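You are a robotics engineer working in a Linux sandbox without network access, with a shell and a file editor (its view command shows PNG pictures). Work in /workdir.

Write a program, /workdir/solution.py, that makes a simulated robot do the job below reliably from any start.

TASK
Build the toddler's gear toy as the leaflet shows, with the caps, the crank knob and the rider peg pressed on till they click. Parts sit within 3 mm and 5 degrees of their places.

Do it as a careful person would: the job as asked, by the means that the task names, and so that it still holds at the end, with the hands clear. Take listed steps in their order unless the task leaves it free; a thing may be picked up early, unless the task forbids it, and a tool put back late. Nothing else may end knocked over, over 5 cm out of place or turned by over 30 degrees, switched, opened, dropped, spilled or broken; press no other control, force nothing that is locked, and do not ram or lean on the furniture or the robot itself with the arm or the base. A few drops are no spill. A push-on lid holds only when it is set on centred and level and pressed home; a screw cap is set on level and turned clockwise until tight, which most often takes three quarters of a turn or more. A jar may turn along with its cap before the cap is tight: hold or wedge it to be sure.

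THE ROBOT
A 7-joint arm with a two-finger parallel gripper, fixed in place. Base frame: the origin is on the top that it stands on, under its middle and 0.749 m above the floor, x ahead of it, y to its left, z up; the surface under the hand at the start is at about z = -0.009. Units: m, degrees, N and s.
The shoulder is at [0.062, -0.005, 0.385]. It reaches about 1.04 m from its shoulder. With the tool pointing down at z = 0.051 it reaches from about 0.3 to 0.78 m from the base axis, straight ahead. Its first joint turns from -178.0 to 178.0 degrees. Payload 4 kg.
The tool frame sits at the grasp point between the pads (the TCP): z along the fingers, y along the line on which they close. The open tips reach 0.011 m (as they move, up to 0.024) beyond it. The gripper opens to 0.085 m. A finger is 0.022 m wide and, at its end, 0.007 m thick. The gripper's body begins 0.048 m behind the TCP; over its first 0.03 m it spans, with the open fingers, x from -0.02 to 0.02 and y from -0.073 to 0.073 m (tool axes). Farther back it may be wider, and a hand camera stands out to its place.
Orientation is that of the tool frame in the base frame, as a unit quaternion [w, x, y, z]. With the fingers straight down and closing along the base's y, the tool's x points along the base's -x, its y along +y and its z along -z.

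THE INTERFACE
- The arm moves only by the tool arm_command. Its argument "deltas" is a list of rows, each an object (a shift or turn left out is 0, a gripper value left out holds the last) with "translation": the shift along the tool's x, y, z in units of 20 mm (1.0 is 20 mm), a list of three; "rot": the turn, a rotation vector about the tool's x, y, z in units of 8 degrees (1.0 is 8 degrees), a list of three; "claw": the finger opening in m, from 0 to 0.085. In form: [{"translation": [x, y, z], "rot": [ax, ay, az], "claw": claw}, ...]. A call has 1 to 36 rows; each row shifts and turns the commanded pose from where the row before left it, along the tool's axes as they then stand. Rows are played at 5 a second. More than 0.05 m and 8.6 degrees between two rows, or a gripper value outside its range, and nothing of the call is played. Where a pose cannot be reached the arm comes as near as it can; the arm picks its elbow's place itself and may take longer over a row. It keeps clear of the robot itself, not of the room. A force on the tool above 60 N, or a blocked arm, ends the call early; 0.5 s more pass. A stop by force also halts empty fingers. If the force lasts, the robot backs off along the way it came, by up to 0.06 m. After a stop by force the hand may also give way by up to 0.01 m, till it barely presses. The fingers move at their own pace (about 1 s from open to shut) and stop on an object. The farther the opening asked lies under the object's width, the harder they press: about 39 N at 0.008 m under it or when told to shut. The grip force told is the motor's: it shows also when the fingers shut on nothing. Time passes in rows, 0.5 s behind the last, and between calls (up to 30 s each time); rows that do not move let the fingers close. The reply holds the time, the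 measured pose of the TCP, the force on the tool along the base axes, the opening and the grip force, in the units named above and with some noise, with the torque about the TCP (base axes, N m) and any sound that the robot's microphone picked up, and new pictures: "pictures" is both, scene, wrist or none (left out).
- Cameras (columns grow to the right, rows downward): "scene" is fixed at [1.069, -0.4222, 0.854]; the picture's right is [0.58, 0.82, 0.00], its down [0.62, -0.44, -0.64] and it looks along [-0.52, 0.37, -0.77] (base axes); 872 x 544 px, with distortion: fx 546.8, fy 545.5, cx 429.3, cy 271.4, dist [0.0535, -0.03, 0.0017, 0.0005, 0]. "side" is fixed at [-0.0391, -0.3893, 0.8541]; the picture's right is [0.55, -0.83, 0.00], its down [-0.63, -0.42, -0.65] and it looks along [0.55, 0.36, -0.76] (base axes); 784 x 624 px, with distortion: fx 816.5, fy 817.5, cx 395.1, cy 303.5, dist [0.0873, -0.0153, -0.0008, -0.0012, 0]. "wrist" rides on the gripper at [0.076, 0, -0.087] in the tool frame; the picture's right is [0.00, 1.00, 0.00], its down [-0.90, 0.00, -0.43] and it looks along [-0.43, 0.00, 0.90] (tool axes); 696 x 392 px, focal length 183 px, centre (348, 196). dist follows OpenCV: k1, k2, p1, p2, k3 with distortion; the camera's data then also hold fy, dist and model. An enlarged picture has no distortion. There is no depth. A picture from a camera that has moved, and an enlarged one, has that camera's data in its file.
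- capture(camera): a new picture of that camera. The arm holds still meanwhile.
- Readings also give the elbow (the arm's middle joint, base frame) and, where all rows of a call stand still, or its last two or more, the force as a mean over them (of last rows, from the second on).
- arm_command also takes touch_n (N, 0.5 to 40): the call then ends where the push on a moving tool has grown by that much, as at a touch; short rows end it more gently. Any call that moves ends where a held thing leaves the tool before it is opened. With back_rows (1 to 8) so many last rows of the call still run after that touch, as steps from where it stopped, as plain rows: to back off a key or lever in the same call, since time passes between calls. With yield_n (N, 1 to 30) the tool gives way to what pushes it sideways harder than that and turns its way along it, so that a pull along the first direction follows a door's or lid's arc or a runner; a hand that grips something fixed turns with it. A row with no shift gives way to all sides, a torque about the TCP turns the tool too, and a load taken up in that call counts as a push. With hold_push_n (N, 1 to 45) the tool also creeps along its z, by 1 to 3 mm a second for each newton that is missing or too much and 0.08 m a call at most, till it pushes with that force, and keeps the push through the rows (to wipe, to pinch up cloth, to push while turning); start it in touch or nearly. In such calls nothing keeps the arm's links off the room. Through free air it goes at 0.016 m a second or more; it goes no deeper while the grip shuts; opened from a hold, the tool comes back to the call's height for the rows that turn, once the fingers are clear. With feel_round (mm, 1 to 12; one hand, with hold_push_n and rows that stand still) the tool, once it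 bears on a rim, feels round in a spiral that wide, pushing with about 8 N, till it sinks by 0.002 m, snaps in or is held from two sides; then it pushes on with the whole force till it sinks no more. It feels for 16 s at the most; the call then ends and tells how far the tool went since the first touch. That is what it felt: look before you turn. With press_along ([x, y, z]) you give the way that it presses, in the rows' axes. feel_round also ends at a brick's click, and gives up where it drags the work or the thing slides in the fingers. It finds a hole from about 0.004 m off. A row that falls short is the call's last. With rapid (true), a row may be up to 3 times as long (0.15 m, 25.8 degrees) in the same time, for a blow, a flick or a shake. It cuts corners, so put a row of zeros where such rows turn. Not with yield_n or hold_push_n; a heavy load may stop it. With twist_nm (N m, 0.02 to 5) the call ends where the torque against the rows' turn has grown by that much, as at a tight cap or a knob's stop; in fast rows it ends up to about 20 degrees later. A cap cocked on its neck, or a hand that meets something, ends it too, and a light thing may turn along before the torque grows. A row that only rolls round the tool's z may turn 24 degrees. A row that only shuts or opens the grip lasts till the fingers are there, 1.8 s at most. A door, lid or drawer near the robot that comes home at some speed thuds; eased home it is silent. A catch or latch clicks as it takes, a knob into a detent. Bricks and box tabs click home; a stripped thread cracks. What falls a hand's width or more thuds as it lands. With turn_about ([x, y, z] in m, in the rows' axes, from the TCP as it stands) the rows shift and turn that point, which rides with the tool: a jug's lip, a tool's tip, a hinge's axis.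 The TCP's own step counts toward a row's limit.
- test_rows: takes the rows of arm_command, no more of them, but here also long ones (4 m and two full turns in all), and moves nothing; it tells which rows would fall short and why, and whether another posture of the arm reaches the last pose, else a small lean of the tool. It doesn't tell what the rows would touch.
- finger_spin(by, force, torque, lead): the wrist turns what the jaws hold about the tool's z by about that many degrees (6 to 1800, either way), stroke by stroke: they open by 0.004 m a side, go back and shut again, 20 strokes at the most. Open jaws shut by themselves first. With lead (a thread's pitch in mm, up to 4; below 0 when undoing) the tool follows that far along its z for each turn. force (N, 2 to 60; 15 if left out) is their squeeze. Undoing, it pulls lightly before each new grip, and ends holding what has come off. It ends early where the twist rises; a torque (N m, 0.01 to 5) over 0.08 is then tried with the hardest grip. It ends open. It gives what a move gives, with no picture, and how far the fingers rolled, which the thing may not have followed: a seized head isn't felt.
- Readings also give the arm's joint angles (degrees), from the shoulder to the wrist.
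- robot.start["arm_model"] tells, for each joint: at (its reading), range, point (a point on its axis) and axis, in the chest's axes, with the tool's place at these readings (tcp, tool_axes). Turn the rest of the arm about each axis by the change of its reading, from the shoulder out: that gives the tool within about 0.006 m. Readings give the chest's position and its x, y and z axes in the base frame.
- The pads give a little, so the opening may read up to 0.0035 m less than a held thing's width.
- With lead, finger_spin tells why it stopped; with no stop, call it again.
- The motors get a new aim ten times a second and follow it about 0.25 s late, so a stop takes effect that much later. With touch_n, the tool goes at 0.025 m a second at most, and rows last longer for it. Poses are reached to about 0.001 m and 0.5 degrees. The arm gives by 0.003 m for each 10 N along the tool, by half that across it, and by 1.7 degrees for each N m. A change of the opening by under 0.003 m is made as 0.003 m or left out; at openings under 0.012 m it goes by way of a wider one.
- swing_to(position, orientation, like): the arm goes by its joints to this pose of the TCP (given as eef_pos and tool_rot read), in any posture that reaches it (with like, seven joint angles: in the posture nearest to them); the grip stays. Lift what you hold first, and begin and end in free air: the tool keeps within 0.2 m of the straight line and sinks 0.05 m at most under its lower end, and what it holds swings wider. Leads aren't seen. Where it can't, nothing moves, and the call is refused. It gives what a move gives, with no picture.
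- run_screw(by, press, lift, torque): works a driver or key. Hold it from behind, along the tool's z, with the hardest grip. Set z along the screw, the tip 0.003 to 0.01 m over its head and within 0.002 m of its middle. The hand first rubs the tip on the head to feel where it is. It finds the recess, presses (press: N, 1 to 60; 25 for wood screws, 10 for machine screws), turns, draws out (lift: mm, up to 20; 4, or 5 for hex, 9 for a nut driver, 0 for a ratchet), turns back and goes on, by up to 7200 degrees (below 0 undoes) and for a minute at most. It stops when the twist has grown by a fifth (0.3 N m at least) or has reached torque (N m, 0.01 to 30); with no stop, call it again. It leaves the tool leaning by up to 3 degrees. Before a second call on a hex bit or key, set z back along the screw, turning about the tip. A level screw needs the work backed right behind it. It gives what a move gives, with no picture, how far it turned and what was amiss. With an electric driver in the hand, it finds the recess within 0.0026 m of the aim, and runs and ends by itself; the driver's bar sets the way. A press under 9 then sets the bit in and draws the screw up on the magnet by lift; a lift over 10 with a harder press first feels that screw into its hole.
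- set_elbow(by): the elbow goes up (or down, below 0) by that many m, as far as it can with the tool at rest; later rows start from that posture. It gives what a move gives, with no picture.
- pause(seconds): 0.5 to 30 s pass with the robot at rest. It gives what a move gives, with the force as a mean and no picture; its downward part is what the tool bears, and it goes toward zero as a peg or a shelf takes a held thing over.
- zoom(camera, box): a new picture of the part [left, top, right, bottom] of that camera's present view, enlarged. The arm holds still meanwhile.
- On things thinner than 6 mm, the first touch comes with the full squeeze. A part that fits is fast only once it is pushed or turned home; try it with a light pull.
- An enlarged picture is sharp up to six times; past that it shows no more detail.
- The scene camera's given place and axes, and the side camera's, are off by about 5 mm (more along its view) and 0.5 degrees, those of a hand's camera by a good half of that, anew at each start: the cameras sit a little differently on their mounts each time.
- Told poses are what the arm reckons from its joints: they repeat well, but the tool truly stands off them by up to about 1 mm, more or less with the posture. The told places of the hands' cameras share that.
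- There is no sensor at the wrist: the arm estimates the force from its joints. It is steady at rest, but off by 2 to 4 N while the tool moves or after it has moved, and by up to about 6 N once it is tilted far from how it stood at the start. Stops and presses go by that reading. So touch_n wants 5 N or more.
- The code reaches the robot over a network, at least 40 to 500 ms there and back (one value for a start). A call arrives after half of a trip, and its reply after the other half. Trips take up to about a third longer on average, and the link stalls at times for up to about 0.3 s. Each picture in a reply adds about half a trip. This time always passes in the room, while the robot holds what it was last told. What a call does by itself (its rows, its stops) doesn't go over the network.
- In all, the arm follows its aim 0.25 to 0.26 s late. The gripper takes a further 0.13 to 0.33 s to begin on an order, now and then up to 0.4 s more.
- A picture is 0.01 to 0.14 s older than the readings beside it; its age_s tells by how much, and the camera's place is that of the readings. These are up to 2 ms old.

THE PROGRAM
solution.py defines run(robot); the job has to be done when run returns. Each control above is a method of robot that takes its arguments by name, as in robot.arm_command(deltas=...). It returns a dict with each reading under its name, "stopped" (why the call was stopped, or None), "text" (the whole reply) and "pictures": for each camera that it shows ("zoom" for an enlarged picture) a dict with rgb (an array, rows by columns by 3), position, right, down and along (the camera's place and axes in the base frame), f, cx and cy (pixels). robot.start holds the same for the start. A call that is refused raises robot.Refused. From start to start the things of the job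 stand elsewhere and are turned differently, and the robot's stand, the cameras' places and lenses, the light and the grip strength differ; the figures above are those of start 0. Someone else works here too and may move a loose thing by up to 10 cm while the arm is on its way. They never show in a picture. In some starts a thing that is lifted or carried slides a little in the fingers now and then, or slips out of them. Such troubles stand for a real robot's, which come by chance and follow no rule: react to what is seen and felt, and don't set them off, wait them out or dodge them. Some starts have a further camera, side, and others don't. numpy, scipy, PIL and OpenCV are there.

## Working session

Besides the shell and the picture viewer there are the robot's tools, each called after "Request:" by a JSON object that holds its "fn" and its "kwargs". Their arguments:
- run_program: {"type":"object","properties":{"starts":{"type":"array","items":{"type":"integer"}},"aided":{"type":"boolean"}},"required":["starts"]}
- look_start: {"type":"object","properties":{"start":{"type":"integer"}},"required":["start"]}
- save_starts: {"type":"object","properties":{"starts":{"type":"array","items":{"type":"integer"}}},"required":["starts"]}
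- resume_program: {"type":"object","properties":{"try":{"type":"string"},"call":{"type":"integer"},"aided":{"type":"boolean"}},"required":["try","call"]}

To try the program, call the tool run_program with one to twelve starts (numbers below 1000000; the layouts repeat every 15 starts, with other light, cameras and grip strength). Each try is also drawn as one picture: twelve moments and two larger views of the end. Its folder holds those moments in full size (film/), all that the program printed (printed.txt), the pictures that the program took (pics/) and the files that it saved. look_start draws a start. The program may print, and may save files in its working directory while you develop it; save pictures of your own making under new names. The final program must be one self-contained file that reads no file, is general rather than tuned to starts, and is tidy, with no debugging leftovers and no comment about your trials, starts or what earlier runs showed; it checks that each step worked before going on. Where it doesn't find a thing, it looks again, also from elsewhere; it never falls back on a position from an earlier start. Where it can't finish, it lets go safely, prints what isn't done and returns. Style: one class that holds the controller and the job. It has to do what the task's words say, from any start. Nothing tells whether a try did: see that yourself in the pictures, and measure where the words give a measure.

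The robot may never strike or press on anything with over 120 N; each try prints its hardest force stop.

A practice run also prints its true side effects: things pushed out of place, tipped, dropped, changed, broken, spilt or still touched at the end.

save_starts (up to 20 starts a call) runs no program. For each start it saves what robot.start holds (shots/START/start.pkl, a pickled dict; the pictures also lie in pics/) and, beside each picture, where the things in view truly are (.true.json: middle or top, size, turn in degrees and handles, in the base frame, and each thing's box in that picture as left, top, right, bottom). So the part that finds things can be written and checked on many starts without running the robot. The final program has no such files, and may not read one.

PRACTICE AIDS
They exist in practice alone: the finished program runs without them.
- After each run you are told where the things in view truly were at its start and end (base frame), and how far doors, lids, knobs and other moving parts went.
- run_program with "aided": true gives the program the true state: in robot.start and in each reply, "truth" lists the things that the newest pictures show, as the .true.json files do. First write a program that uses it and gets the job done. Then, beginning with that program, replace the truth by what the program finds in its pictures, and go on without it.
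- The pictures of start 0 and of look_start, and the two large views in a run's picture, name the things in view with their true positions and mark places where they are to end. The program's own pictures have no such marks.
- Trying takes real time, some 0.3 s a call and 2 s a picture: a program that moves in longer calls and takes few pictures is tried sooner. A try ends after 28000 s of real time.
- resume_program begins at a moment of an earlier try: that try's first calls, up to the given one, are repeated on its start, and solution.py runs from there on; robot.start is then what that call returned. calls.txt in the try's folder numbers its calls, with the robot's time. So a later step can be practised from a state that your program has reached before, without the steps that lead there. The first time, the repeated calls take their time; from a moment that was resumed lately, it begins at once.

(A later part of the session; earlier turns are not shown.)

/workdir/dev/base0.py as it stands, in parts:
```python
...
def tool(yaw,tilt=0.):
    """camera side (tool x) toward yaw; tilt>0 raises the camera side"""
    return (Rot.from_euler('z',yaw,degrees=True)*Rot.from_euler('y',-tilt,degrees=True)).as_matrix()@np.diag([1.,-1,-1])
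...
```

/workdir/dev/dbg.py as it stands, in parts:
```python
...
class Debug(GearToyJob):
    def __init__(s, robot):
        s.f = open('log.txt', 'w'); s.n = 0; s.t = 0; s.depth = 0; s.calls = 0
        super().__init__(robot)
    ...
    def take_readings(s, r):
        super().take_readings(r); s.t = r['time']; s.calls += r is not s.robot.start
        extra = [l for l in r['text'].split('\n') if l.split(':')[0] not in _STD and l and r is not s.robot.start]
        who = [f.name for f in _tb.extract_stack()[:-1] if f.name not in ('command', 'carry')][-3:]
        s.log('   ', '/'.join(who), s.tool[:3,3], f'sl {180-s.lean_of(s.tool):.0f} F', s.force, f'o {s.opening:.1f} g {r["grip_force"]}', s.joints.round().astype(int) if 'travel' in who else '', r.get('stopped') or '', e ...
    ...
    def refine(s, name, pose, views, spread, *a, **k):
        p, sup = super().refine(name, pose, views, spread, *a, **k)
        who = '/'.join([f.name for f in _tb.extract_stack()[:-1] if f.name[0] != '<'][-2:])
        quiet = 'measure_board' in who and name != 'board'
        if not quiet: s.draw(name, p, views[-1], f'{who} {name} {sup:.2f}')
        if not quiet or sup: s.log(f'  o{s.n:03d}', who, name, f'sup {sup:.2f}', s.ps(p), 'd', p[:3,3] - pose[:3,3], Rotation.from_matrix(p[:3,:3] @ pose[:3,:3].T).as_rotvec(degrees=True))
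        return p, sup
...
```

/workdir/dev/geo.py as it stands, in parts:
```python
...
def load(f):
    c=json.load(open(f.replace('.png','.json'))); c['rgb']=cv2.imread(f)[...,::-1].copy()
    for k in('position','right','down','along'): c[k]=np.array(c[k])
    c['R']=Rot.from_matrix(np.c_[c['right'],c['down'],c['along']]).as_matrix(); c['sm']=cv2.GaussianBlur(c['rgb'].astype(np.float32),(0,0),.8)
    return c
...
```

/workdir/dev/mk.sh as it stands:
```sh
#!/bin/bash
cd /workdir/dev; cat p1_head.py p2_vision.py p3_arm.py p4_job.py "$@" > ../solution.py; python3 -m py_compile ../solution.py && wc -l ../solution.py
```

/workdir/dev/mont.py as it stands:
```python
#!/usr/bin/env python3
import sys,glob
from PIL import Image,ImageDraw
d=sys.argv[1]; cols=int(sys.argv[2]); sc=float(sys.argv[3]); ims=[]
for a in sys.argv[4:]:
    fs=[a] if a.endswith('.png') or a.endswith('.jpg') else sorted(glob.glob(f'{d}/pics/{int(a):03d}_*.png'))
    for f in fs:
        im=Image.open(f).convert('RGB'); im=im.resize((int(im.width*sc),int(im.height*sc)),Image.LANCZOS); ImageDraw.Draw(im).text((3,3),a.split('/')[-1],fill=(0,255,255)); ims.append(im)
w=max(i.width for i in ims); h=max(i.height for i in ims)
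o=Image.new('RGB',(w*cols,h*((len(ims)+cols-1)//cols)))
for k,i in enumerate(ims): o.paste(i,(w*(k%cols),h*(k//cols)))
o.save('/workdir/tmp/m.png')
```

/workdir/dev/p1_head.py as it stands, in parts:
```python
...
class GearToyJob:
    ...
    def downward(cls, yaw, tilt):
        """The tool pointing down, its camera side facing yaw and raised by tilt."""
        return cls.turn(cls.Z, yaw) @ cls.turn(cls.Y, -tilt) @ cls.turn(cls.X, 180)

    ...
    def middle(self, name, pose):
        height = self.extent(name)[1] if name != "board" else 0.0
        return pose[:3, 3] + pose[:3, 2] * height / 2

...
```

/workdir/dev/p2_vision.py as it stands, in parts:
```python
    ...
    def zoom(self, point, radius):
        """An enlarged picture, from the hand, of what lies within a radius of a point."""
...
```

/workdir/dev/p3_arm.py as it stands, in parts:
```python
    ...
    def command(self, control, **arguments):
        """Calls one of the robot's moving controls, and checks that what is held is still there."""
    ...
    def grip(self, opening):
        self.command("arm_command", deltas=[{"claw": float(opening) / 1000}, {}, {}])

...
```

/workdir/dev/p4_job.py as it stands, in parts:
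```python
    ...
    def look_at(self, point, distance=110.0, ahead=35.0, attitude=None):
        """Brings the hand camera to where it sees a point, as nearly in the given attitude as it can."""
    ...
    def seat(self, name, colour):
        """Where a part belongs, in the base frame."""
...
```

```bash
cd /workdir && cut -c1-260 runs/006_start0/log.txt; wc -l dev/p*.py
```

```text
[0 0]     run/__init__/__init__ [534.  -98.9 334.7] sl 0 F [0. 0. 0.] o 85.2 g 0.0   
[3 3]     get_ready/look_at/travel [543.2 -43.2 230. ] sl 5 F [-1.   0.5  1. ] o 85.2 g 0.0 [  14   38   27   91  -14   58 -135]  
[4 5]     get_ready/look_at/travel [556.1  65.9 145.6] sl 0 F [-2.6  0.8 -0.8] o 85.2 g 0.0 [   9   44    2   94   -2   42 -125]  
[5 6]     get_ready/look_at/travel [556.3  65.5 146.1] sl 0 F [-2.65  0.82 -0.64] o 85.2 g 0.1 [   9   44    2   94   -2   42 -125]  
[7 6]   o001 get_ready/get_ready board sup 0.95 [533.62  34.92   8.8 ] yaw -12.9 lean 0.0 d [ 1.14  1.86 -7.7 ] [-0.01 -0.02 -0.17]
[8 9]     get_ready/look_at/travel [505.3 139.2  96.3] sl 30 F [-1.   0.2  1.8] o 85.2 g 0.2 [  38   53    3   96   36   48 -138]  
[9 10]     get_ready/look_at/travel [505.6 139.4  96.6] sl 30 F [-1.1   0.84  1.77] o 85.2 g 0.1 [  38   53    3   96   36   47 -138]  
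[10 10]   o002 get_ready/get_ready board sup 0.96 [534.9   33.73  10.37] yaw -13.0 lean 0.0 d [ 1.28 -1.19  1.56] [-0.   -0.   -0.11]
[11 18]     get_ready/look_at/travel [508.1  34.  146.9] sl 10 F [-0.2  0.1  0.2] o 85.2 g 0.1 [ 3 44 -1 94  0 52 -4]  
[12 19]     get_ready/look_at/travel [508.1  34.2 147.3] sl 10 F [-0.27  0.66  1.2 ] o 85.2 g 0.1 [ 3 44 -1 94  0 52 -4]  
[13 19]   o003 get_ready/get_ready board sup 0.96 [533.34  34.17  12.49] yaw -12.9 lean 0.0 d [-1.56  0.44  2.13] [-0.02  0.    0.17]
[14 23]     get_ready/look_at/travel [ 688.3 -158.9  145.7] sl 32 F [-0.8  1.   1.1] o 85.2 g 0.1 [-13  48   0  99  69   5 -22]  
[15 27]     get_ready/look_at/travel [505.5 -70.9 100.3] sl 30 F [ 0.4  1.2 -0.1] o 85.2 g 0.0 [-27  51   2 104 132 -44 -36]  
[16 28]     get_ready/look_at/travel [505.7 -70.7 100.2] sl 30 F [ 0.39  1.18 -0.09] o 85.2 g 0.0 [-27  51   2 104 132 -44 -36]  
[17 28]   o004 get_ready/get_ready board sup 0.95 [533.32  34.14  12.41] yaw -12.8 lean 0.1 d [-0.02 -0.03 -0.09] [-0.02 -0.01  0.08]
[17 28] notice ['scene', 'side'] 0.5s blue 342,248 0.90; cap 400,-88 0.97; cap 492,-139 0.96; cap 546,-186 0.95; cap 453,186 0.94; cap 593,158 0.94; cap 786,151 0.92; cap 341,380 0.74; green 773,-98 0.90; knob 789,590 0.66; orange 933,-27 0.86; purple 783,15 0
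[17 28] ready [533.32  34.14  12.41] yaw -12.8 lean 0.1 mount [-1.22  1.4  -3.5 ] leaflet [613.65 378.89  -9.36] yaw -11.1 lean 0.1
[17 28] ===== red red
[18 32]     find/look_at/travel [323.8  41.4 106. ] sl 10 F [-0.9  0.3 -0.1] o 85.2 g 0.1 [  0  36   1 136 143 -16 -22]  
[19 33]     find/look_at/travel [323.9  41.4 105.7] sl 10 F [-0.98  0.42 -0.18] o 85.2 g 0.0 [  0  37   1 136 143 -16 -22]  
[20 33] notice ['wrist'] 0.1s blue 342,244 0.91; cap 460,193 0.97; cap 591,155 0.96; cap 400,-88 0.97; cap 492,-139 0.96; cap 546,-186 0.95; cap 786,151 0.92; cap 341,380 0.74; green 773,-98 0.90; knob 789,590 0.66; orange 933,-27 0.86; purple 783,15 0.90; red
[21 33]   o005 find/measure red sup 0.80 [298.21  85.17  -9.38] yaw 3.9 lean 0.0 d [ 0.27  0.08 -0.28] [ 0.   -0.    1.11]
[21 33] choose red [298.21  85.17  -9.38] yaw -108.6 lean 0.0 tool [301.54  88.56  31.48] yaw 45.5 lean 157.5 cost 2.3 direct 0.7s
[22 36]     fit_part/pick/grip [323.9  41.4 105.7] sl 10 F [-0.97  0.44 -0.2 ] o 42.0 g 0.0   ["joints allow a turn about the tool's z of: [190.0, -230.0]"]
[23 40]     fit_part/pick/travel [455.2  24.9 122.9] sl 17 F [-2.1 -0.5  0. ] o 42.0 g 0.1 [ 14  36   0 129  78  13  -8]  
[24 44]     fit_part/pick/travel [301.3  88.6  81.6] sl 22 F [-0.7 -1.1 -0.9] o 42.0 g 0.0 [ 28  46   0 122  13  34   6]  
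[25 45]     fit_part/pick/travel [301.5  88.6  81.6] sl 22 F [-0.7  -1.21 -0.87] o 42.0 g 0.1 [ 28  46   0 122  13  34   6]  
[26 45]   o006 pick/still_there red sup 0.88 [297.45  84.42  -9.79] yaw -108.6 lean 0.1 d [-0.76 -0.75 -0.41] [ 0.05 -0.07 -0.06]
[26 45]   o007 pick/still_there red sup 0.78 [298.11  85.07  -9.25] yaw -108.6 lean 0.1 d [0.65 0.65 0.54] [ 0.04 -0.04  0.  ]
[27 48]     fit_part/pick/glide [301.4  88.5  31.5] sl 22 F [-1.1 -0.1  0. ] o 42.0 g 0.2   ["joints allow a turn about the tool's z of: [260.0, -230.0]"]
[28 48]   o008 pick/still_there red sup 0.92 [297.19  84.36  -9.39] yaw -108.7 lean 0.1 d [-0.91 -0.71 -0.14] [-0.    0.02 -0.01]
[28 48]   o009 pick/still_there red sup 0.80 [297.41  84.42  -9.56] yaw -108.7 lean 0.2 d [ 0.21  0.06 -0.18] [ 0.05 -0.06 -0.05]
[29 50]     fit_part/pick/grip [301.5  88.5  32. ] sl 23 F [-2.15  0.25  0.77] o 26.0 g 39.1   ["joints allow a turn about the tool's z of: [260.0, -230.0]"]
[30 52]     fit_part/pick/glide [301.7  88.6  81.6] sl 23 F [-1.3  0.1 -0.4] o 26.0 g 39.4   ["joints allow a turn about the tool's z of: [260.0, -230.0]"]
[31 55]     put_on/look_at/travel [390.6  18.1 140.4] sl 28 F [-1.9 -0.1 -0.2] o 26.0 g 38.8 [ 29  38   1 127  52  34  12]  
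[32 58]     put_on/look_at/travel [442.2  36.3 132.8] sl 30 F [-0.6  0.5 -0.7] o 26.0 g 39.0 [ 28  39  -1 133  93  29  16]  
[33 59]     put_on/look_at/travel [442.2  36.2 132.8] sl 30 F [-0.69  0.45 -0.71] o 26.0 g 39.4 [ 28  39  -1 133  93  29  16]  
[34 59]   o010 put_on/measure_board board sup 0.94 [533.39  34.74  12.54] yaw -12.8 lean 0.1 d [0.07 0.6  0.13] [-0.   -0.    0.03]
[35 60]     put_on/hover_over/travel [431.4  47.6  99.8] sl 23 F [-1.1  1.7 -1.2] o 26.0 g 39.0 [ 23  42  -1 134 108  22  11]  
[36 62]     put_on/hover_over/travel [431.6  47.7 100.2] sl 23 F [-1.15  1.64 -1.12] o 26.0 g 39.3 [ 23  42  -1 134 108  22  11]  
[37 62]   o011 put_on/measure_held red sup 0.84 [436.2   44.12  58.62] yaw -15.5 lean 0.4 d [ 0.03  0.25 -0.04] [-0.05 -0.34 -2.7 ]
[38 63]     put_on/thread/glide [431.9  46.4  92.5] sl 22 F [-0.7  0.8 -0.1] o 26.0 g 39.1   ["joints allow a turn about the tool's z of: [200.0, -230.0]"]
[39 66]     put_on/thread/glide [431.7  46.5  55. ] sl 23 F [-0.7  1.1  0.1] o 26.0 g 38.7   ["joints allow a turn about the tool's z of: [200.0, -230.0]"]
[40 67]     put_on/release/grip [431.6  46.5  55. ] sl 23 F [-0.8   1.09  0.63] o 34.0 g 0.1   ["joints allow a turn about the tool's z of: [200.0, -230.0]"]
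[41 68]     put_on/release/glide [431.7  46.9 100.9] sl 23 F [-1.4 -0.1 -0.3] o 34.0 g 0.1   ["joints allow a turn about the tool's z of: [200.0, -230.0]"]
[42 68]   o012 fit_part/put_on red sup 0.91 [436.21  43.14  12.32] yaw -13.2 lean 0.2 d [ 0.01 -0.31 -0.17] [-0.04  0.18 -0.46]
[42 68] ===== yellow yellow
[43 71]     find/look_at/travel [424.  -90.6 109.8] sl 12 F [-1.   0.4  0.5] o 34.0 g 0.1 [-15  37  -2 132 127   2   5]  
[44 73]     find/look_at/travel [ 268.2 -145.2   94.8] sl 20 F [ 0.2  1.4 -0.3] o 34.0 g 0.0 [-48  42   3 130 148 -28  -8]  
[45 74]     find/look_at/travel [ 267.7 -145.6   95. ] sl 20 F [-0.93  0.87  0.06] o 34.0 g 0.1 [-48  42   3 130 148 -28  -8]  
[46 74] notice ['wrist'] 0.1s blue 342,244 0.91; cap 492,-137 0.96; cap 402,-87 0.95; cap 546,-183 0.93; cap 460,193 0.97; cap 591,155 0.96; cap 786,151 0.92; cap 341,380 0.74; green 773,-98 0.90; knob 789,590 0.66; orange 933,-27 0.86; purple 783,15 0.90; rid
[47 74]   o013 find/measure yellow sup 0.92 [270.22 -74.56  -9.16] yaw 31.0 lean 0.0 d [-0.42  0.09 -0.06] [-0.01 -0.   -2.73]
[47 74] choose yellow [270.22 -74.56  -9.16] yaw 31.0 lean 0.0 tool [271.94 -78.99  31.71] yaw 111.3 lean 157.5 cost 1.8 direct 1.1s
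[48 78]     fit_part/pick/grip [ 267.7 -145.6   94.9] sl 20 F [-0.87  0.89  0.03] o 42.0 g 0.1   ["joints allow a turn about the tool's z of: [210.0, -210.0]"]
[49 79]     fit_part/pick/travel [271.7 -78.5  81.5] sl 22 F [-0.1  1.1 -0.7] o 42.0 g 0.2 [-36  45   1 131 150 -26  -2]  
[50 80]     fit_part/pick/travel [271.8 -78.8  81.5] sl 23 F [ 0.    1.11 -0.72] o 42.0 g 0.1 [-36  45   1 131 150 -26  -2]  
[51 80]   o014 pick/still_there yellow sup 0.88 [270.64 -74.58  -9.23] yaw 30.9 lean 0.0 d [ 0.42 -0.02 -0.08] [ 0.02 -0.   -0.1 ]
[51 80]   o015 pick/still_there yellow sup 0.83 [270.49 -74.57  -9.3 ] yaw 30.9 lean 0.0 d [-0.15  0.01 -0.07] [ 0.01  0.01 -0.02]
[52 83]     fit_part/pick/glide [272.5 -79.4  31.9] sl 22 F [-0.4  0.  -1.1] o 42.0 g 0.1   ["joints allow a turn about the tool's z of: [220.0, -200.0]"]
[53 83]   o016 pick/still_there yellow sup 0.85 [270.58 -74.32  -9.31] yaw 31.0 lean 0.0 d [ 0.09  0.25 -0.01] [ 0.02 -0.    0.12]
[53 83]   o017 pick/still_there yellow sup 0.86 [270.64 -74.56  -9.93] yaw 31.0 lean 0.1 d [ 0.05 -0.25 -0.62] [ 0.03  0.01 -0.06]
[54 85]     fit_part/pick/grip [272.3 -79.2  31.9] sl 23 F [-0.3   0.02 -0.83] o 27.6 g 39.2   ["joints allow a turn about the tool's z of: [220.0, -200.0]"]
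[55 86]     fit_part/pick/glide [271.7 -79.   81.7] sl 22 F [ 0.7  0.4 -0.2] o 27.6 g 38.7   ["joints allow a turn about the tool's z of: [220.0, -200.0]"]
[56 90]     put_on/look_at/travel [516.2  -0.2 138.5] sl 20 F [0.4 1.2 0.3] o 27.6 g 38.5 [-10  46   4  97 153 -50 -43]  
[57 90]     put_on/look_at/travel [516.2  -0.1 138.5] sl 20 F [0.35 1.15 0.4 ] o 27.6 g 38.6 [-10  46   4  97 153 -50 -43]  
[58 90]   o018 put_on/measure_board board sup 0.90 [533.69  34.3   12.72] yaw -12.9 lean 0.1 d [ 0.29 -0.44  0.18] [-0.   -0.01 -0.11]
[58 90]   o018 put_on/measure_board red sup 0.85 [436.25  42.91  12.49] yaw -13.3 lean 0.2 d [-0.26  0.02 -0.  ] [-0.   -0.    0.05]
[59 92]     put_on/hover_over/travel [495.   85.2 100.7] sl 22 F [ 0.5  0.8 -0.2] o 27.6 g 38.8 [ -3  49   0 100 150 -44 -41]  
[60 93]     put_on/hover_over/travel [495.2  84.8 100.9] sl 22 F [ 0.51  0.79 -0.3 ] o 27.6 g 38.7 [ -3  49   1 100 150 -44 -41]  
[61 93]   o019 put_on/measure_held yellow sup 0.87 [493.69  89.46  59.13] yaw 31.5 lean 0.0 d [0.21 0.28 0.09] [ 0.25 -0.04  0.15]
[62 94]     put_on/thread/glide [494.3  84.8  92.5] sl 22 F [-0.2  0.6 -0.7] o 27.6 g 38.8   ["joints allow a turn about the tool's z of: [160.0, -230.0]"]
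[63 97]     put_on/thread/glide [494.2  84.5  55.2] sl 22 F [ 0.   1.  -1.1] o 27.6 g 39.1   ["joints allow a turn about the tool's z of: [160.0, -230.0]"]
[64 99]     put_on/release/grip [494.1  84.5  55.1] sl 22 F [ 0.14  0.94 -0.81] o 36.4 g 0.0   ["joints allow a turn about the tool's z of: [160.0, -230.0]"]
[65 100]     put_on/release/glide [494.7  84.3 101. ] sl 22 F [-0.4  0.2  0.5] o 36.4 g 0.1   ["joints allow a turn about the tool's z of: [160.0, -230.0]"]
[66 100]   o020 fit_part/put_on yellow sup 0.87 [493.21  89.43  12.44] yaw 33.2 lean 0.5 d [ 0.08  0.16 -0.21] [ 0.54 -0.09  1.78]
[66 100] ===== cap red
[67 102]     find/look_at/travel [478.2 124.9  90.9] sl 20 F [ 0.1  1.1 -0.2] o 36.4 g 0.0 [  4  48   2 107 143 -35 -45]  
[68 103]     find/look_at/travel [478.1 124.8  90.7] sl 20 F [0.08 1.46 0.24] o 36.4 g 0.1 [  4  48   2 107 143 -36 -45]  
[69 103] notice ['wrist'] 0.1s blue 343,244 0.89; cap 459,192 0.96; cap 590,154 0.96; cap 414,108 0.78; cap 492,-137 0.96; cap 402,-87 0.95; cap 546,-183 0.93; cap 786,151 0.92; cap 341,380 0.74; green 773,-98 0.90; knob 165,288 0.82; knob 789,590 0.66; orange
[70 103]   o021 find/measure cap sup 1.00 [459.9  192.13  -9.13] yaw 0.2 lean 0.0 d [ 0.1   0.16 -0.04] [-0.01 -0.    0.15]
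[70 103]   o022 find/measure cap sup 0.52 [460.   191.64   7.78] yaw 0.5 lean 180.0 d [ 0.05  0.09 -0.13] [0.02 0.01 0.47]
[70 103]   o023 find/measure cap sup 0.28 [461.61 199.6    2.4 ] yaw 76.6 lean 90.0 d [ 0.39  0.15 -0.  ] [-0.    0.   -3.46]
[70 103] choose cap [459.9  192.13  -9.13] yaw 0.2 lean 0.0 tool [461.67 189.36  19.68] yaw 122.7 lean 165.0 cost 0.9 direct 1.9s
[71 106]     fit_part/pick/grip [478.1 124.8  90.7] sl 20 F [0.08 1.54 0.23] o 36.4 g 0.0   ["joints allow a turn about the tool's z of: [150.0, -250.0]"]
[72 108]     fit_part/pick/travel [461.7 189.6  69.7] sl 15 F [-0.7  0.7 -1.5] o 36.4 g 0.1 [ 18  51   4 104 149 -35 -46]  
[73 109]     fit_part/pick/travel [461.5 189.2  69.4] sl 15 F [-1.16  0.82 -0.77] o 36.4 g 0.1 [ 18  51   3 104 149 -34 -45]  
[74 109]   o024 pick/still_there cap sup 0.98 [459.9  192.67  -9.2 ] yaw 0.2 lean 0.0 d [ 0.    0.54 -0.06] [-0.   -0.01  0.  ]
[74 109]   o025 pick/still_there cap sup 0.98 [459.97 192.38 -10.32] yaw 0.2 lean 0.0 d [ 0.07 -0.3  -1.12] [-0.01 -0.02 -0.  ]
[75 112]     fit_part/pick/glide [461.5 189.3  17.7] sl 15 F [0.4 0.5 0. ] o 36.4 g 0.1   ["joints allow a turn about the tool's z of: [160.0, -240.0]"]
[76 112]   o026 pick/still_there cap sup 0.81 [459.9  192.22 -10.18] yaw 0.1 lean 0.0 d [-0.07 -0.15  0.13] [ 0.01  0.01 -0.  ]
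[76 112]   o027 pick/still_there cap sup 0.78 [459.92 192.4   -9.88] yaw 0.2 lean 0.0 d [0.02 0.18 0.3 ] [-0.    0.01  0.  ]
[77 113]     fit_part/pick/grip [461.5 189.3  18.1] sl 15 F [0.02 1.35 0.14] o 22.4 g 38.7   ["joints allow a turn about the tool's z of: [160.0, -240.0]"]
[78 115]     fit_part/pick/glide [461.6 188.9  68.3] sl 15 F [ 0.4  0.  -1.4] o 22.4 g 38.2   ["joints allow a turn about the tool's z of: [160.0, -240.0]"]
[79 117]     put_on/hover_over/travel [437.4  39.3 112.7] sl 15 F [0.3 0.5 0.2] o 22.4 g 38.9 [ -3  41   3 115 151 -33 -39]  
[80 118]     put_on/hover_over/travel [437.3  39.7 112.4] sl 15 F [0.39 0.54 0.2 ] o 22.4 g 39.1 [ -3  41   3 115 151 -33 -39]  
[81 118]   o028 put_on/measure_held cap sup 0.81 [436.65  42.76  84.38] yaw -12.5 lean 0.2 d [ 0.18 -0.3  -0.04] [ 0.12 -0.15  0.11]
[82 118]   o029 put_on/measure_board board sup 0.89 [533.71  34.42  12.62] yaw -12.9 lean 0.1 d [ 0.02  0.12 -0.11] [-0.   -0.   -0.02]
[82 118]   o029 put_on/measure_board red sup 0.91 [436.25  43.15  12.38] yaw -13.3 lean 0.2 d [-0.02  0.1  -0.  ] [ 0.   -0.   -0.02]
[82 118]   o029 put_on/measure_board yellow sup 0.88 [493.1   89.4   12.34] yaw 33.4 lean 0.5 d [-0.15 -0.16 -0.  ] [-0.    0.    0.17]
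[83 120]     put_on/press/glide [437.1  40.2  84.3] sl 15 F [-0.5  0.8  1.1] o 22.4 g 39.2   ["joints allow a turn about the tool's z of: [170.0, -230.0]"]
[84 121]     put_on/press/glide [437.1  40.5  79.6] sl 14 F [-0.3  1.7 -0.6] o 22.4 g 39.0   ["joints allow a turn about the tool's z of: [170.0, -230.0]"]
[85 123]     put_on/press/glide [437.3  40.5  67.3] sl 14 F [0.7 0.7 0.5] o 22.4 g 38.1   ["joints allow a turn about the tool's z of: [170.0, -230.0]"]
[86 125]     fit_part/put_on/press [437.3  39.9  62.2] sl 15 F [-7.07 -0.6  36.31] o 22.4 g 39.1   ["joints allow a turn about the tool's z of: [170.0, -230.0]", 'heard: snap']
[87 128]     put_on/release/grip [437.2  40.2  61.5] sl 15 F [-0.26  0.59  1.16] o 30.8 g 0.0   ["joints allow a turn about the tool's z of: [170.0, -230.0]", 'heard: pop']
[88 129]     put_on/release/glide [437.3  41.2  89.4] sl 15 F [ 0.8  0.9 -0.4] o 30.8 g 0.0   ["joints allow a turn about the tool's z of: [170.0, -230.0]"]
[89 129]   o030 fit_part/put_on cap sup 0.97 [436.4   42.69  39.61] yaw -12.9 lean 0.1 d [-0.11 -0.68  1.06] [ 0.1  -0.05  0.  ]
[89 129] ===== cap yellow
[90 131]     find/look_at/travel [ 388.  -138.8  101.9] sl 10 F [0.6 1.1 0.1] o 30.8 g 0.1 [-29  40   3 122 150 -24 -44]  
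[91 132]     find/look_at/travel [ 388.  -138.8  101.8] sl 10 F [ 0.35  0.99 -0.01] o 30.8 g 0.2 [-29  40   3 122 150 -24 -44]  
[92 132] notice ['wrist'] 0.1s blue 343,244 0.89; cap 493,-138 0.97; cap 401,-88 0.96; cap 547,-184 0.94; cap 590,154 0.96; cap 414,108 0.78; cap 786,151 0.92; cap 341,380 0.74; green 773,-98 0.90; knob 165,288 0.82; knob 789,590 0.66; orange 933,-27 0.86; pur
[93 132]   o031 find/measure cap sup 0.92 [401.71 -87.62  -9.1 ] yaw 0.0 lean 0.0 d [ 0.24 -0.1  -0.01] [0.   0.   0.03]
[93 132]   o032 find/measure cap sup 0.40 [401.68 -87.61   7.81] yaw 0.4 lean 180.0 d [ 0.04 -0.14 -0.09] [ 0.   -0.    0.35]
[93 132]   o033 find/measure cap sup 0.39 [401.61 -95.93   2.41] yaw -90.6 lean 90.0 d [ 0.18 -0.21  0.  ] [ 0.   -0.   -0.56]
[93 132] choose cap [401.71 -87.62  -9.1 ] yaw 0.0 lean 0.0 tool [402.26 -90.87  19.68] yaw 99.6 lean 165.0 cost 1.0 direct 1.9s
[94 136]     fit_part/pick/grip [ 388.  -138.8  101.8] sl 10 F [ 0.4   0.95 -0.01] o 36.8 g 0.0   ["joints allow a turn about the tool's z of: [170.0, -240.0]"]
[95 138]     fit_part/pick/travel [402.7 -90.9  69.6] sl 15 F [-0.1  1.1  0.3] o 36.8 g 0.1 [-26  47   0 117 153 -27 -30]  
[96 139]     fit_part/pick/travel [402.7 -91.1  70. ] sl 15 F [-0.01  0.98  0.28] o 36.8 g 0.1 [-26  47   0 117 153 -27 -30]  
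[97 139]   o034 pick/still_there cap sup 0.99 [401.99 -87.41  -9.18] yaw 0.0 lean 0.0 d [ 0.29  0.21 -0.08] [-0.01 -0.01  0.  ]
[97 139]   o035 pick/still_there cap sup 0.88 [401.97 -87.58  -9.83] yaw 0.0 lean 0.0 d [-0.02 -0.17 -0.65] [ 0.   -0.03  0.  ]
[98 142]     fit_part/pick/glide [401.7 -90.5  18.8] sl 15 F [ 0.4  0.  -0.5] o 36.8 g 0.1   ["joints allow a turn about the tool's z of: [190.0, -220.0]"]
[99 142]   o036 pick/still_there cap sup 0.90 [401.82 -87.65  -9.73] yaw 0.0 lean 0.0 d [-0.15 -0.07  0.09] [ 0. -0. -0.]
[99 142]   o037 pick/still_there cap sup 0.84 [401.92 -87.63  -9.83] yaw 0.0 lean 0.1 d [ 0.1   0.02 -0.09] [ 0. -0.  0.]
[100 144]     fit_part/pick/grip [401.9 -90.6  18.7] sl 15 F [ 0.4  -0.02 -0.41] o 22.8 g 38.9   ["joints allow a turn about the tool's z of: [190.0, -220.0]"]
[101 146]     fit_part/pick/glide [402.6 -90.7  68.2] sl 15 F [-1.3  1.4 -0.4] o 22.8 g 38.7   ["joints allow a turn about the tool's z of: [180.0, -220.0]"]
[102 147]     put_on/hover_over/travel [498.4 -28.7 122.7] sl 12 F [-0.5  1.  -0.3] o 22.8 g 38.7 [-12  41   0 112 153 -28 -43]  
[103 149]     put_on/hover_over/travel [493.4  86.9 112.7] sl 15 F [-0.1  1.  -1.2] o 22.8 g 38.7 [  3  44   3 106 150 -36 -54]  
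[104 150]     put_on/hover_over/travel [493.3  86.6 112.8] sl 15 F [-0.09  1.05 -1.23] o 22.8 g 38.9 [  3  44   3 106 150 -36 -54]  
[105 150]   o038 put_on/measure_held cap sup 0.74 [493.14  89.52  84.29] yaw 2.2 lean 0.3 d [-0.13 -0.07  0.02] [ 0.1  -0.06  0.05]
[105 150]   o039 measure_held/search cap sup 0.43 [493.58  90.14  78.34] yaw 2.0 lean 24.0 d [-0.04  0.34  0.59] [-0.96 -0.24 -0.1 ]
[106 150]   o040 put_on/measure_board board sup 0.91 [533.81  33.9   12.61] yaw -12.5 lean 0.1 d [ 0.1  -0.51 -0.  ] [ 0.   -0.    0.36]
[106 150]   o040 put_on/measure_board red sup 0.85 [436.14  41.86  12.37] yaw -13.2 lean 0.2 d [-0.16 -0.17  0.  ] [ 0.   -0.   -0.23]
[106 150]   o040 put_on/measure_board yellow sup 0.97 [492.88  88.64  12.33] yaw 33.8 lean 0.5 d [ 0.02  0.   -0.  ] [-0.   -0.    0.07]
[107 152]     put_on/press/glide [493.4  85.7  85.5] sl 15 F [0.7 0.8 0.6] o 22.8 g 38.7   ["joints allow a turn about the tool's z of: [150.0, -250.0]"]
[108 153]     put_on/press/glide [493.  86.  79.] sl 15 F [0.5 0.6 0.2] o 22.8 g 38.3   ["joints allow a turn about the tool's z of: [150.0, -250.0]"]
[109 155]     put_on/press/glide [492.6  85.8  67.5] sl 15 F [ 0.3  0.2 -0.4] o 22.8 g 39.2   ["joints allow a turn about the tool's z of: [150.0, -250.0]"]
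[110 157]     fit_part/put_on/press [493.2  85.9  62.7] sl 15 F [-8.9  -1.73 35.47] o 22.4 g 38.7   ["joints allow a turn about the tool's z of: [150.0, -250.0]", 'heard: snap']
[111 160]     put_on/release/grip [493.1  86.   63.6] sl 15 F [ 0.34  1.8  -0.15] o 30.8 g 0.1   ["joints allow a turn about the tool's z of: [150.0, -250.0]", 'heard: pop']
[112 161]     put_on/release/glide [492.5  86.3  88.2] sl 15 F [-0.2  0.6  0. ] o 30.8 g 0.0   ["joints allow a turn about the tool's z of: [150.0, -250.0]"]
[113 161]   o041 fit_part/put_on cap sup 0.95 [493.02  88.77  39.04] yaw 2.5 lean 0.1 d [0.11 0.12 0.5 ] [ 0.1  -0.05 -0.  ]
  271 dev/p1_head.py
  373 dev/p2_vision.py
  198 dev/p3_arm.py
  457 dev/p4_job.py
 1299 total
```

```bash
cd /workdir/runs/006_start0 && ../../dev/mont.py . 3 0.8 o005.jpg o008.jpg o011.jpg o028.jpg o029.jpg o030.jpg o038.jpg o039.jpg o041.jpg; sed -n 80,90p calls.txt
cd /workdir/dev; cat > x2.py <<'E'
def run(robot):
    s=Debug(robot)
    def z(): s.zoom(s.tool[:3,3]-(0,0,20),25)
    down = -s.tool[2, :3]
    for k in range(14):
        s.command("arm_command", deltas=[{"translation":(down*1/20).tolist()},{},{},{}])
    z()
    for k in range(22):
        s.command("arm_command", deltas=[{"translation":(-down*1/20).tolist()},{},{},{}])
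    z()
E
sed -i "s/if l.split(':')\[0\] not in _STD and l/if l.split(':')[0] not in _STD and l and not l.startswith('joints allow')/" dbg.py; ./mk.sh dbg.py x2.py
```

```text
80 118.1 s pause
81 118.2 s zoom
82 118.3 s zoom
83 119.8 s arm_command
84 120.8 s arm_command
85 122.8 s arm_command
86 125.4 s arm_command
87 127.5 s arm_command
88 129.0 s arm_command
89 129.1 s zoom
90 131.2 s swing_to
1365 ../solution.py
```

View /workdir/tmp/m.png

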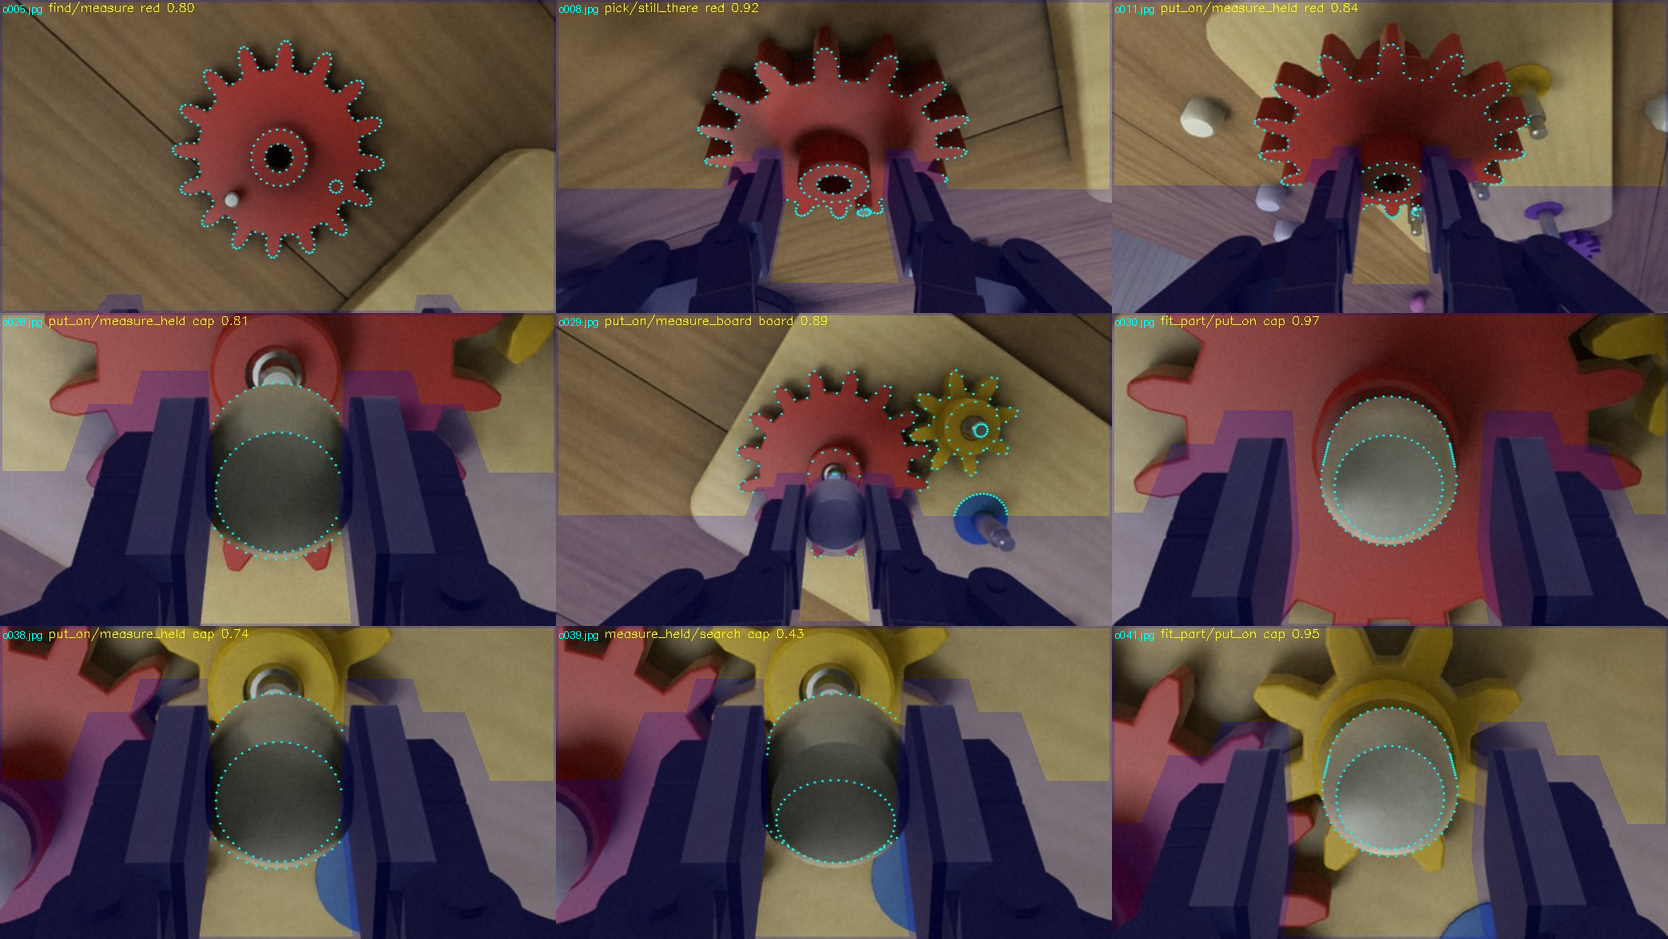

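Request:
{"fn": "resume_program", "kwargs": {"try": "006_start0", "call": 85}}

```text
start 0: the program crashed; ended at 123 s after 0 calls; force stops 0; side effects: gear cap4 is still touched; picture: runs/007_start0/film.png
truly, at the start (base frame, m): gear board middle [0.533, 0.035, 0.019], turned -13.0 degrees; toy gear middle [0.298, 0.085, 0.003], turned -109.0 degrees; toy gear middle [0.27, -0.074, 0.003], turned 121.0 degrees; toy gear middle [0.342, 0.244, 0.003], turned 17.0 degrees; toy gear middle [0.77, -0.096, 0.003], turned 5.0 degrees; toy gear middle [0.936, -0.027, 0.003], turned 66.0 degrees; toy gear middle [0.778, 0.016, 0.003], turned -15.0 degrees; peg cap middle [0.493, -0.137, 0.0], turned 161.0 degrees; peg cap middle [0.589, 0.154, 0.0], turned 35.0 degrees; peg cap middle [0.402, -0.087, 0.0], turned 126.0 degrees; peg cap middle [0.459, 0.193, 0.0], turned 51.0 degrees; peg cap middle [0.546, -0.183, 0.0], turned -156.0 degrees; peg cap middle [0.781, 0.149, 0.0], turned -46.0 degrees; crank knob middle [0.176, 0.271, 0.002], turned 122.0 degrees; rider peg middle [0.835, -0.222, 0.003], turned -42.0 degrees
truly, at the end (base frame, m): gear board middle [0.533, 0.035, 0.019], turned -13.0 degrees; toy gear middle [0.436, 0.044, 0.025], turned -13.0 degrees; toy gear middle [0.492, 0.089, 0.025], turned 123.0 degrees; toy gear middle [0.342, 0.244, 0.003], turned 17.0 degrees; toy gear middle [0.77, -0.096, 0.003], turned 5.0 degrees; toy gear middle [0.936, -0.027, 0.003], turned 66.0 degrees; toy gear middle [0.778, 0.016, 0.003], turned -15.0 degrees; peg cap middle [0.493, -0.137, 0.0], turned 161.0 degrees; peg cap middle [0.589, 0.154, 0.0], turned 35.0 degrees; peg cap middle [0.402, -0.087, 0.0], turned 126.0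 degrees; peg cap middle [0.436, 0.044, 0.049], turned 37.0 degrees; peg cap middle [0.546, -0.183, 0.0], turned -156.0 degrees; peg cap middle [0.781, 0.149, 0.0], turned -46.0 degrees; crank knob middle [0.176, 0.271, 0.002], turned 122.0 degrees; rider peg middle [0.835, -0.222, 0.003], turned -42.0 degrees; leaflet middle [0.613, 0.377, 0.124], turned -10.0 degrees
Traceback (most recent call last):
  File "solution.py", line 1357, in run
    s=Debug(robot)
  File "solution.py", line 1308, in __init__
    super().__init__(robot)
    ~~~~~~~~~~~~~~~~^^^^^^^
  File "solution.py", line 76, in __init__
    self.camera_in_hand = inv(self.tool) @ self.camera_pose(self.lenses["wrist"])
                                                            ~~~~~~~~~~~^^^^^^^^^
KeyError: 'wrist'
```

```bash
cd /workdir/dev; python3 - <<'E'
s=open('dbg.py').read()
s=s.replace('''    def __init__(s, robot):
''','''    def __init__(s, robot, state=None):
''').replace('''        super().__init__(robot)
''','''        if state is None:
            _pickle.dump(robot.start, open('start.pkl', 'wb')); super().__init__(robot)
        else:
            import os; now = robot.start
            robot.start = _pickle.load(open(os.path.dirname(state) + '/start.pkl', 'rb')); _pickle.dump(robot.start, open('start.pkl', 'wb'))
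            super().__init__(robot); s.__dict__.update(_pickle.load(open(state, 'rb')))
            s.calls = int(state.split('state')[-1][:-4]); s.take_readings(robot.pause(seconds=0.5))
''')
open('dbg.py','w').write(s)
E
cp ../shots/0/start.pkl ../runs/006_start0/; sed -i "s#Debug(robot)#Debug(robot,'/workdir/runs/006_start0/state66.pkl')#" x2.py; ./mk.sh dbg.py x2.py
```

```text
1371 ../solution.py
```

Request:
{"fn": "resume_program", "kwargs": {"try": "006_start0", "call": 85}}

```text
start 0: the program ran to its end; ended at 173 s after 39 calls; force stops 0; side effects: gear cap4 is still touched; picture: runs/008_start0/film.png
truly, at the start (base frame, m): gear board middle [0.533, 0.035, 0.019], turned -13.0 degrees; toy gear middle [0.298, 0.085, 0.003], turned -109.0 degrees; toy gear middle [0.27, -0.074, 0.003], turned 121.0 degrees; toy gear middle [0.342, 0.244, 0.003], turned 17.0 degrees; toy gear middle [0.77, -0.096, 0.003], turned 5.0 degrees; toy gear middle [0.936, -0.027, 0.003], turned 66.0 degrees; toy gear middle [0.778, 0.016, 0.003], turned -15.0 degrees; peg cap middle [0.493, -0.137, 0.0], turned 161.0 degrees; peg cap middle [0.589, 0.154, 0.0], turned 35.0 degrees; peg cap middle [0.402, -0.087, 0.0], turned 126.0 degrees; peg cap middle [0.459, 0.193, 0.0], turned 51.0 degrees; peg cap middle [0.546, -0.183, 0.0], turned -156.0 degrees; peg cap middle [0.781, 0.149, 0.0], turned -46.0 degrees; crank knob middle [0.176, 0.271, 0.002], turned 122.0 degrees; rider peg middle [0.835, -0.222, 0.003], turned -42.0 degrees
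truly, at the end (base frame, m): gear board middle [0.532, 0.035, 0.024], turned -13.0 degrees; toy gear middle [0.435, 0.044, 0.033], turned -14.0 degrees; toy gear middle [0.491, 0.09, 0.032], turned 123.0 degrees; toy gear middle [0.342, 0.244, 0.003], turned 17.0 degrees; toy gear middle [0.77, -0.096, 0.003], turned 5.0 degrees; toy gear middle [0.936, -0.027, 0.003], turned 66.0 degrees; toy gear middle [0.778, 0.016, 0.003], turned -15.0 degrees; peg cap middle [0.493, -0.137, 0.0], turned 161.0 degrees; peg cap middle [0.589, 0.154, 0.0], turned 35.0 degrees; peg cap middle [0.402, -0.087, 0.0], turned 126.0 degrees; peg cap middle [0.436, 0.044, 0.055], turned 40.0 degrees; peg cap middle [0.546, -0.183, 0.0], turned -156.0 degrees; peg cap middle [0.781, 0.149, 0.0], turned -46.0 degrees; crank knob middle [0.176, 0.271, 0.002], turned 122.0 degrees; rider peg middle [0.835, -0.222, 0.003], turned -42.0 degrees; leaflet middle [0.613, 0.377, 0.124], turned -10.0 degrees
```

```bash
cd /workdir; cat runs/008_start0/log.txt
```

```text
[0 0]     run/__init__/__init__ [534.  -98.9 334.7] sl 0 F [0. 0. 0.] o 85.2 g 0.0   
[67 124]     <module>/run/__init__ [437.1  40.3  67.2] sl 14 F [0.84 0.84 0.39] o 22.4 g 38.3   
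[68 125]     _run_code/<module>/run [437.2  40.3  67.1] sl 14 F [0.62 0.77 2.26] o 22.4 g 38.8   
[69 127]     _run_code/<module>/run [437.4  40.4  67.1] sl 14 F [0.29 0.71 4.67] o 22.4 g 39.1   
[70 128]     _run_code/<module>/run [437.5  40.3  67. ] sl 14 F [-0.34  0.47  7.16] o 22.4 g 38.8   
[71 129]     _run_code/<module>/run [437.4  40.4  67. ] sl 14 F [-0.11 -0.22  9.37] o 22.4 g 38.9   
[72 131]     _run_code/<module>/run [437.5  40.3  67. ] sl 14 F [-1.24  0.19 11.91] o 22.4 g 38.8   
[73 132]     _run_code/<module>/run [437.5  40.4  67. ] sl 14 F [-1.   -0.5  14.11] o 22.4 g 38.6   
[74 134]     _run_code/<module>/run [437.5  40.4  66.9] sl 14 F [-1.42 -0.7  16.51] o 22.4 g 39.0   
[75 135]     _run_code/<module>/run [437.5  40.4  66.9] sl 14 F [-1.8  -0.78 18.86] o 22.4 g 38.9   
[76 136]     _run_code/<module>/run [437.5  40.4  66.9] sl 14 F [-2.26 -0.92 21.24] o 22.4 g 39.1   
[77 138]     _run_code/<module>/run [437.5  40.4  66.8] sl 14 F [-2.66 -1.03 23.63] o 22.4 g 38.8   
[78 139]     _run_code/<module>/run [437.5  40.4  66.8] sl 15 F [-3.12 -1.16 25.96] o 22.4 g 39.2   
[79 140]     _run_code/<module>/run [437.1  40.   65.6] sl 15 F [-3.42 -0.92 26.53] o 22.4 g 38.6   ['heard: snap']
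[80 142]     _run_code/<module>/run [437.2  40.   65.4] sl 15 F [-4.27 -1.99 28.96] o 22.4 g 38.5   
[81 143]     _run_code/<module>/run [437.2  40.5  64.9] sl 15 F [-4.58 -2.28 29.95] o 22.4 g 38.6   
[83 145]     _run_code/<module>/run [437.1  40.5  64.8] sl 14 F [-3.03 -0.64 26.37] o 22.4 g 39.0   
[84 146]     _run_code/<module>/run [437.1  40.5  64.7] sl 14 F [-2.75 -0.48 23.95] o 22.4 g 38.5   
[85 147]     _run_code/<module>/run [437.1  40.5  64.6] sl 14 F [-2.41 -0.42 21.66] o 22.4 g 39.1   
[86 149]     _run_code/<module>/run [437.1  40.6  64.5] sl 14 F [-2.   -0.23 19.25] o 22.4 g 38.9   
[87 150]     _run_code/<module>/run [437.1  40.6  64.5] sl 14 F [-1.38 -0.12 16.85] o 22.4 g 38.4   
[88 151]     _run_code/<module>/run [437.1  40.6  64.5] sl 15 F [-1.6   0.61 14.66] o 22.4 g 39.2   
[89 153]     _run_code/<module>/run [437.1  40.6  64.4] sl 15 F [-1.28  0.68 12.56] o 22.4 g 39.2   
[90 154]     _run_code/<module>/run [437.1  40.5  64.3] sl 14 F [-0.74  0.8  10.22] o 22.4 g 38.6   
[91 156]     _run_code/<module>/run [437.1  40.5  64.3] sl 14 F [-0.3   0.9   7.87] o 22.4 g 39.4   
[92 157]     _run_code/<module>/run [437.1  40.5  64.3] sl 14 F [0.12 0.99 5.5 ] o 22.4 g 39.1   
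[93 158]     _run_code/<module>/run [437.1  40.5  64.3] sl 14 F [0.59 1.11 3.11] o 22.4 g 38.1   
[94 160]     _run_code/<module>/run [437.1  40.5  64.3] sl 14 F [1.06 1.2  0.11] o 22.4 g 39.0   
[95 161]     _run_code/<module>/run [437.1  40.5  64.4] sl 14 F [ 1.44  0.96 -3.19] o 22.4 g 39.5   
[96 162]     _run_code/<module>/run [437.1  40.7  64.6] sl 14 F [ 1.79  0.99 -6.11] o 22.4 g 39.0   
[97 164]     _run_code/<module>/run [437.3  41.   65.7] sl 14 F [ 1.83  1.53 -6.43] o 22.4 g 38.8   
[98 165]     _run_code/<module>/run [436.8  41.3  66.6] sl 14 F [ 0.58  0.02 -6.62] o 22.4 g 38.5   
[99 166]     _run_code/<module>/run [437.3  40.7  67.6] sl 14 F [-0.43  0.35 -7.12] o 22.4 g 39.0   
[100 168]     _run_code/<module>/run [437.3  40.5  68.8] sl 14 F [ 0.61  0.4  -7.23] o 22.4 g 39.5   
[101 169]     _run_code/<module>/run [437.3  40.7  69.8] sl 14 F [ 1.13  0.05 -7.45] o 22.4 g 39.4   
[102 171]     _run_code/<module>/run [437.5  40.4  70.5] sl 14 F [-0.54  0.82 -7.28] o 22.4 g 38.8   
[103 172]     _run_code/<module>/run [437.2  40.3  72. ] sl 14 F [ 1.1   0.63 -7.78] o 22.4 g 38.8   
[104 173]     _run_code/<module>/run [437.1  40.4  72.8] sl 14 F [ 0.53  0.58 -7.8 ] o 22.4 g 38.6   
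```

```bash
cd /workdir/dev; cat > x2.py <<'E'
def run(robot):
    s=Debug(robot,'/workdir/runs/006_start0/state66.pkl')
    down = -s.tool[2, :3]
    def mv(d,n=1): s.command("arm_command", deltas=[{"translation":(down*d/n/20).tolist()}]*n+[{},{}])
    for k in range(7): mv(3,2)
    s.command('pause',seconds=2)
    for k in range(7): mv(-min(3,(s.force[2]-.5)/2.4),2)
    s.grip(31); mv(-46,5)
    goal=s.seat('cap','red')
    view = s.zoom(s.middle('cap', goal), 22)
    s.refine('cap', goal, [view], (0.5, 0.5, 2, 1, 1, 3))
    s.look_at(goal[:3,3],60,20,s.downward(90,-50))
    view = s.zoom(s.middle('cap', goal), 22)
    s.refine('cap', goal, [view], (0.5, 0.5, 2, 1, 1, 3))
E
./mk.sh dbg.py x2.py
```

```text
1375 ../solution.py
```

Request:
{"fn": "resume_program", "kwargs": {"try": "006_start0", "call": 85}}

```text
start 0: the program ran to its end; ended at 159 s after 24 calls; force stops 0; side effects: none; picture: runs/009_start0/film.png
truly, at the start (base frame, m): gear board middle [0.533, 0.035, 0.019], turned -13.0 degrees; toy gear middle [0.298, 0.085, 0.003], turned -109.0 degrees; toy gear middle [0.27, -0.074, 0.003], turned 121.0 degrees; toy gear middle [0.342, 0.244, 0.003], turned 17.0 degrees; toy gear middle [0.77, -0.096, 0.003], turned 5.0 degrees; toy gear middle [0.936, -0.027, 0.003], turned 66.0 degrees; toy gear middle [0.778, 0.016, 0.003], turned -15.0 degrees; peg cap middle [0.493, -0.137, 0.0], turned 161.0 degrees; peg cap middle [0.589, 0.154, 0.0], turned 35.0 degrees; peg cap middle [0.402, -0.087, 0.0], turned 126.0 degrees; peg cap middle [0.459, 0.193, 0.0], turned 51.0 degrees; peg cap middle [0.546, -0.183, 0.0], turned -156.0 degrees; peg cap middle [0.781, 0.149, 0.0], turned -46.0 degrees; crank knob middle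 [0.176, 0.271, 0.002], turned 122.0 degrees; rider peg middle [0.835, -0.222, 0.003], turned -42.0 degrees
truly, at the end (base frame, m): gear board middle [0.533, 0.035, 0.019], turned -13.0 degrees; toy gear middle [0.436, 0.044, 0.025], turned -14.0 degrees; toy gear middle [0.493, 0.089, 0.025], turned 123.0 degrees; toy gear middle [0.342, 0.244, 0.003], turned 17.0 degrees; toy gear middle [0.77, -0.096, 0.003], turned 5.0 degrees; toy gear middle [0.936, -0.027, 0.003], turned 66.0 degrees; toy gear middle [0.778, 0.016, 0.003], turned -15.0 degrees; peg cap middle [0.493, -0.137, 0.0], turned 161.0 degrees; peg cap middle [0.589, 0.154, 0.0], turned 35.0 degrees; peg cap middle [0.402, -0.087, 0.0], turned 126.0 degrees; peg cap middle [0.436, 0.044, 0.047], turned 40.0 degrees; peg cap middle [0.546, -0.183, 0.0], turned -156.0 degrees; peg cap middle [0.781, 0.149, 0.0], turned -46.0 degrees; crank knob middle [0.176, 0.271, 0.002], turned 122.0 degrees; rider peg middle [0.835, -0.222, 0.003], turned -42.0 degrees; leaflet middle [0.613, 0.377, 0.124], turned -10.0 degrees
```

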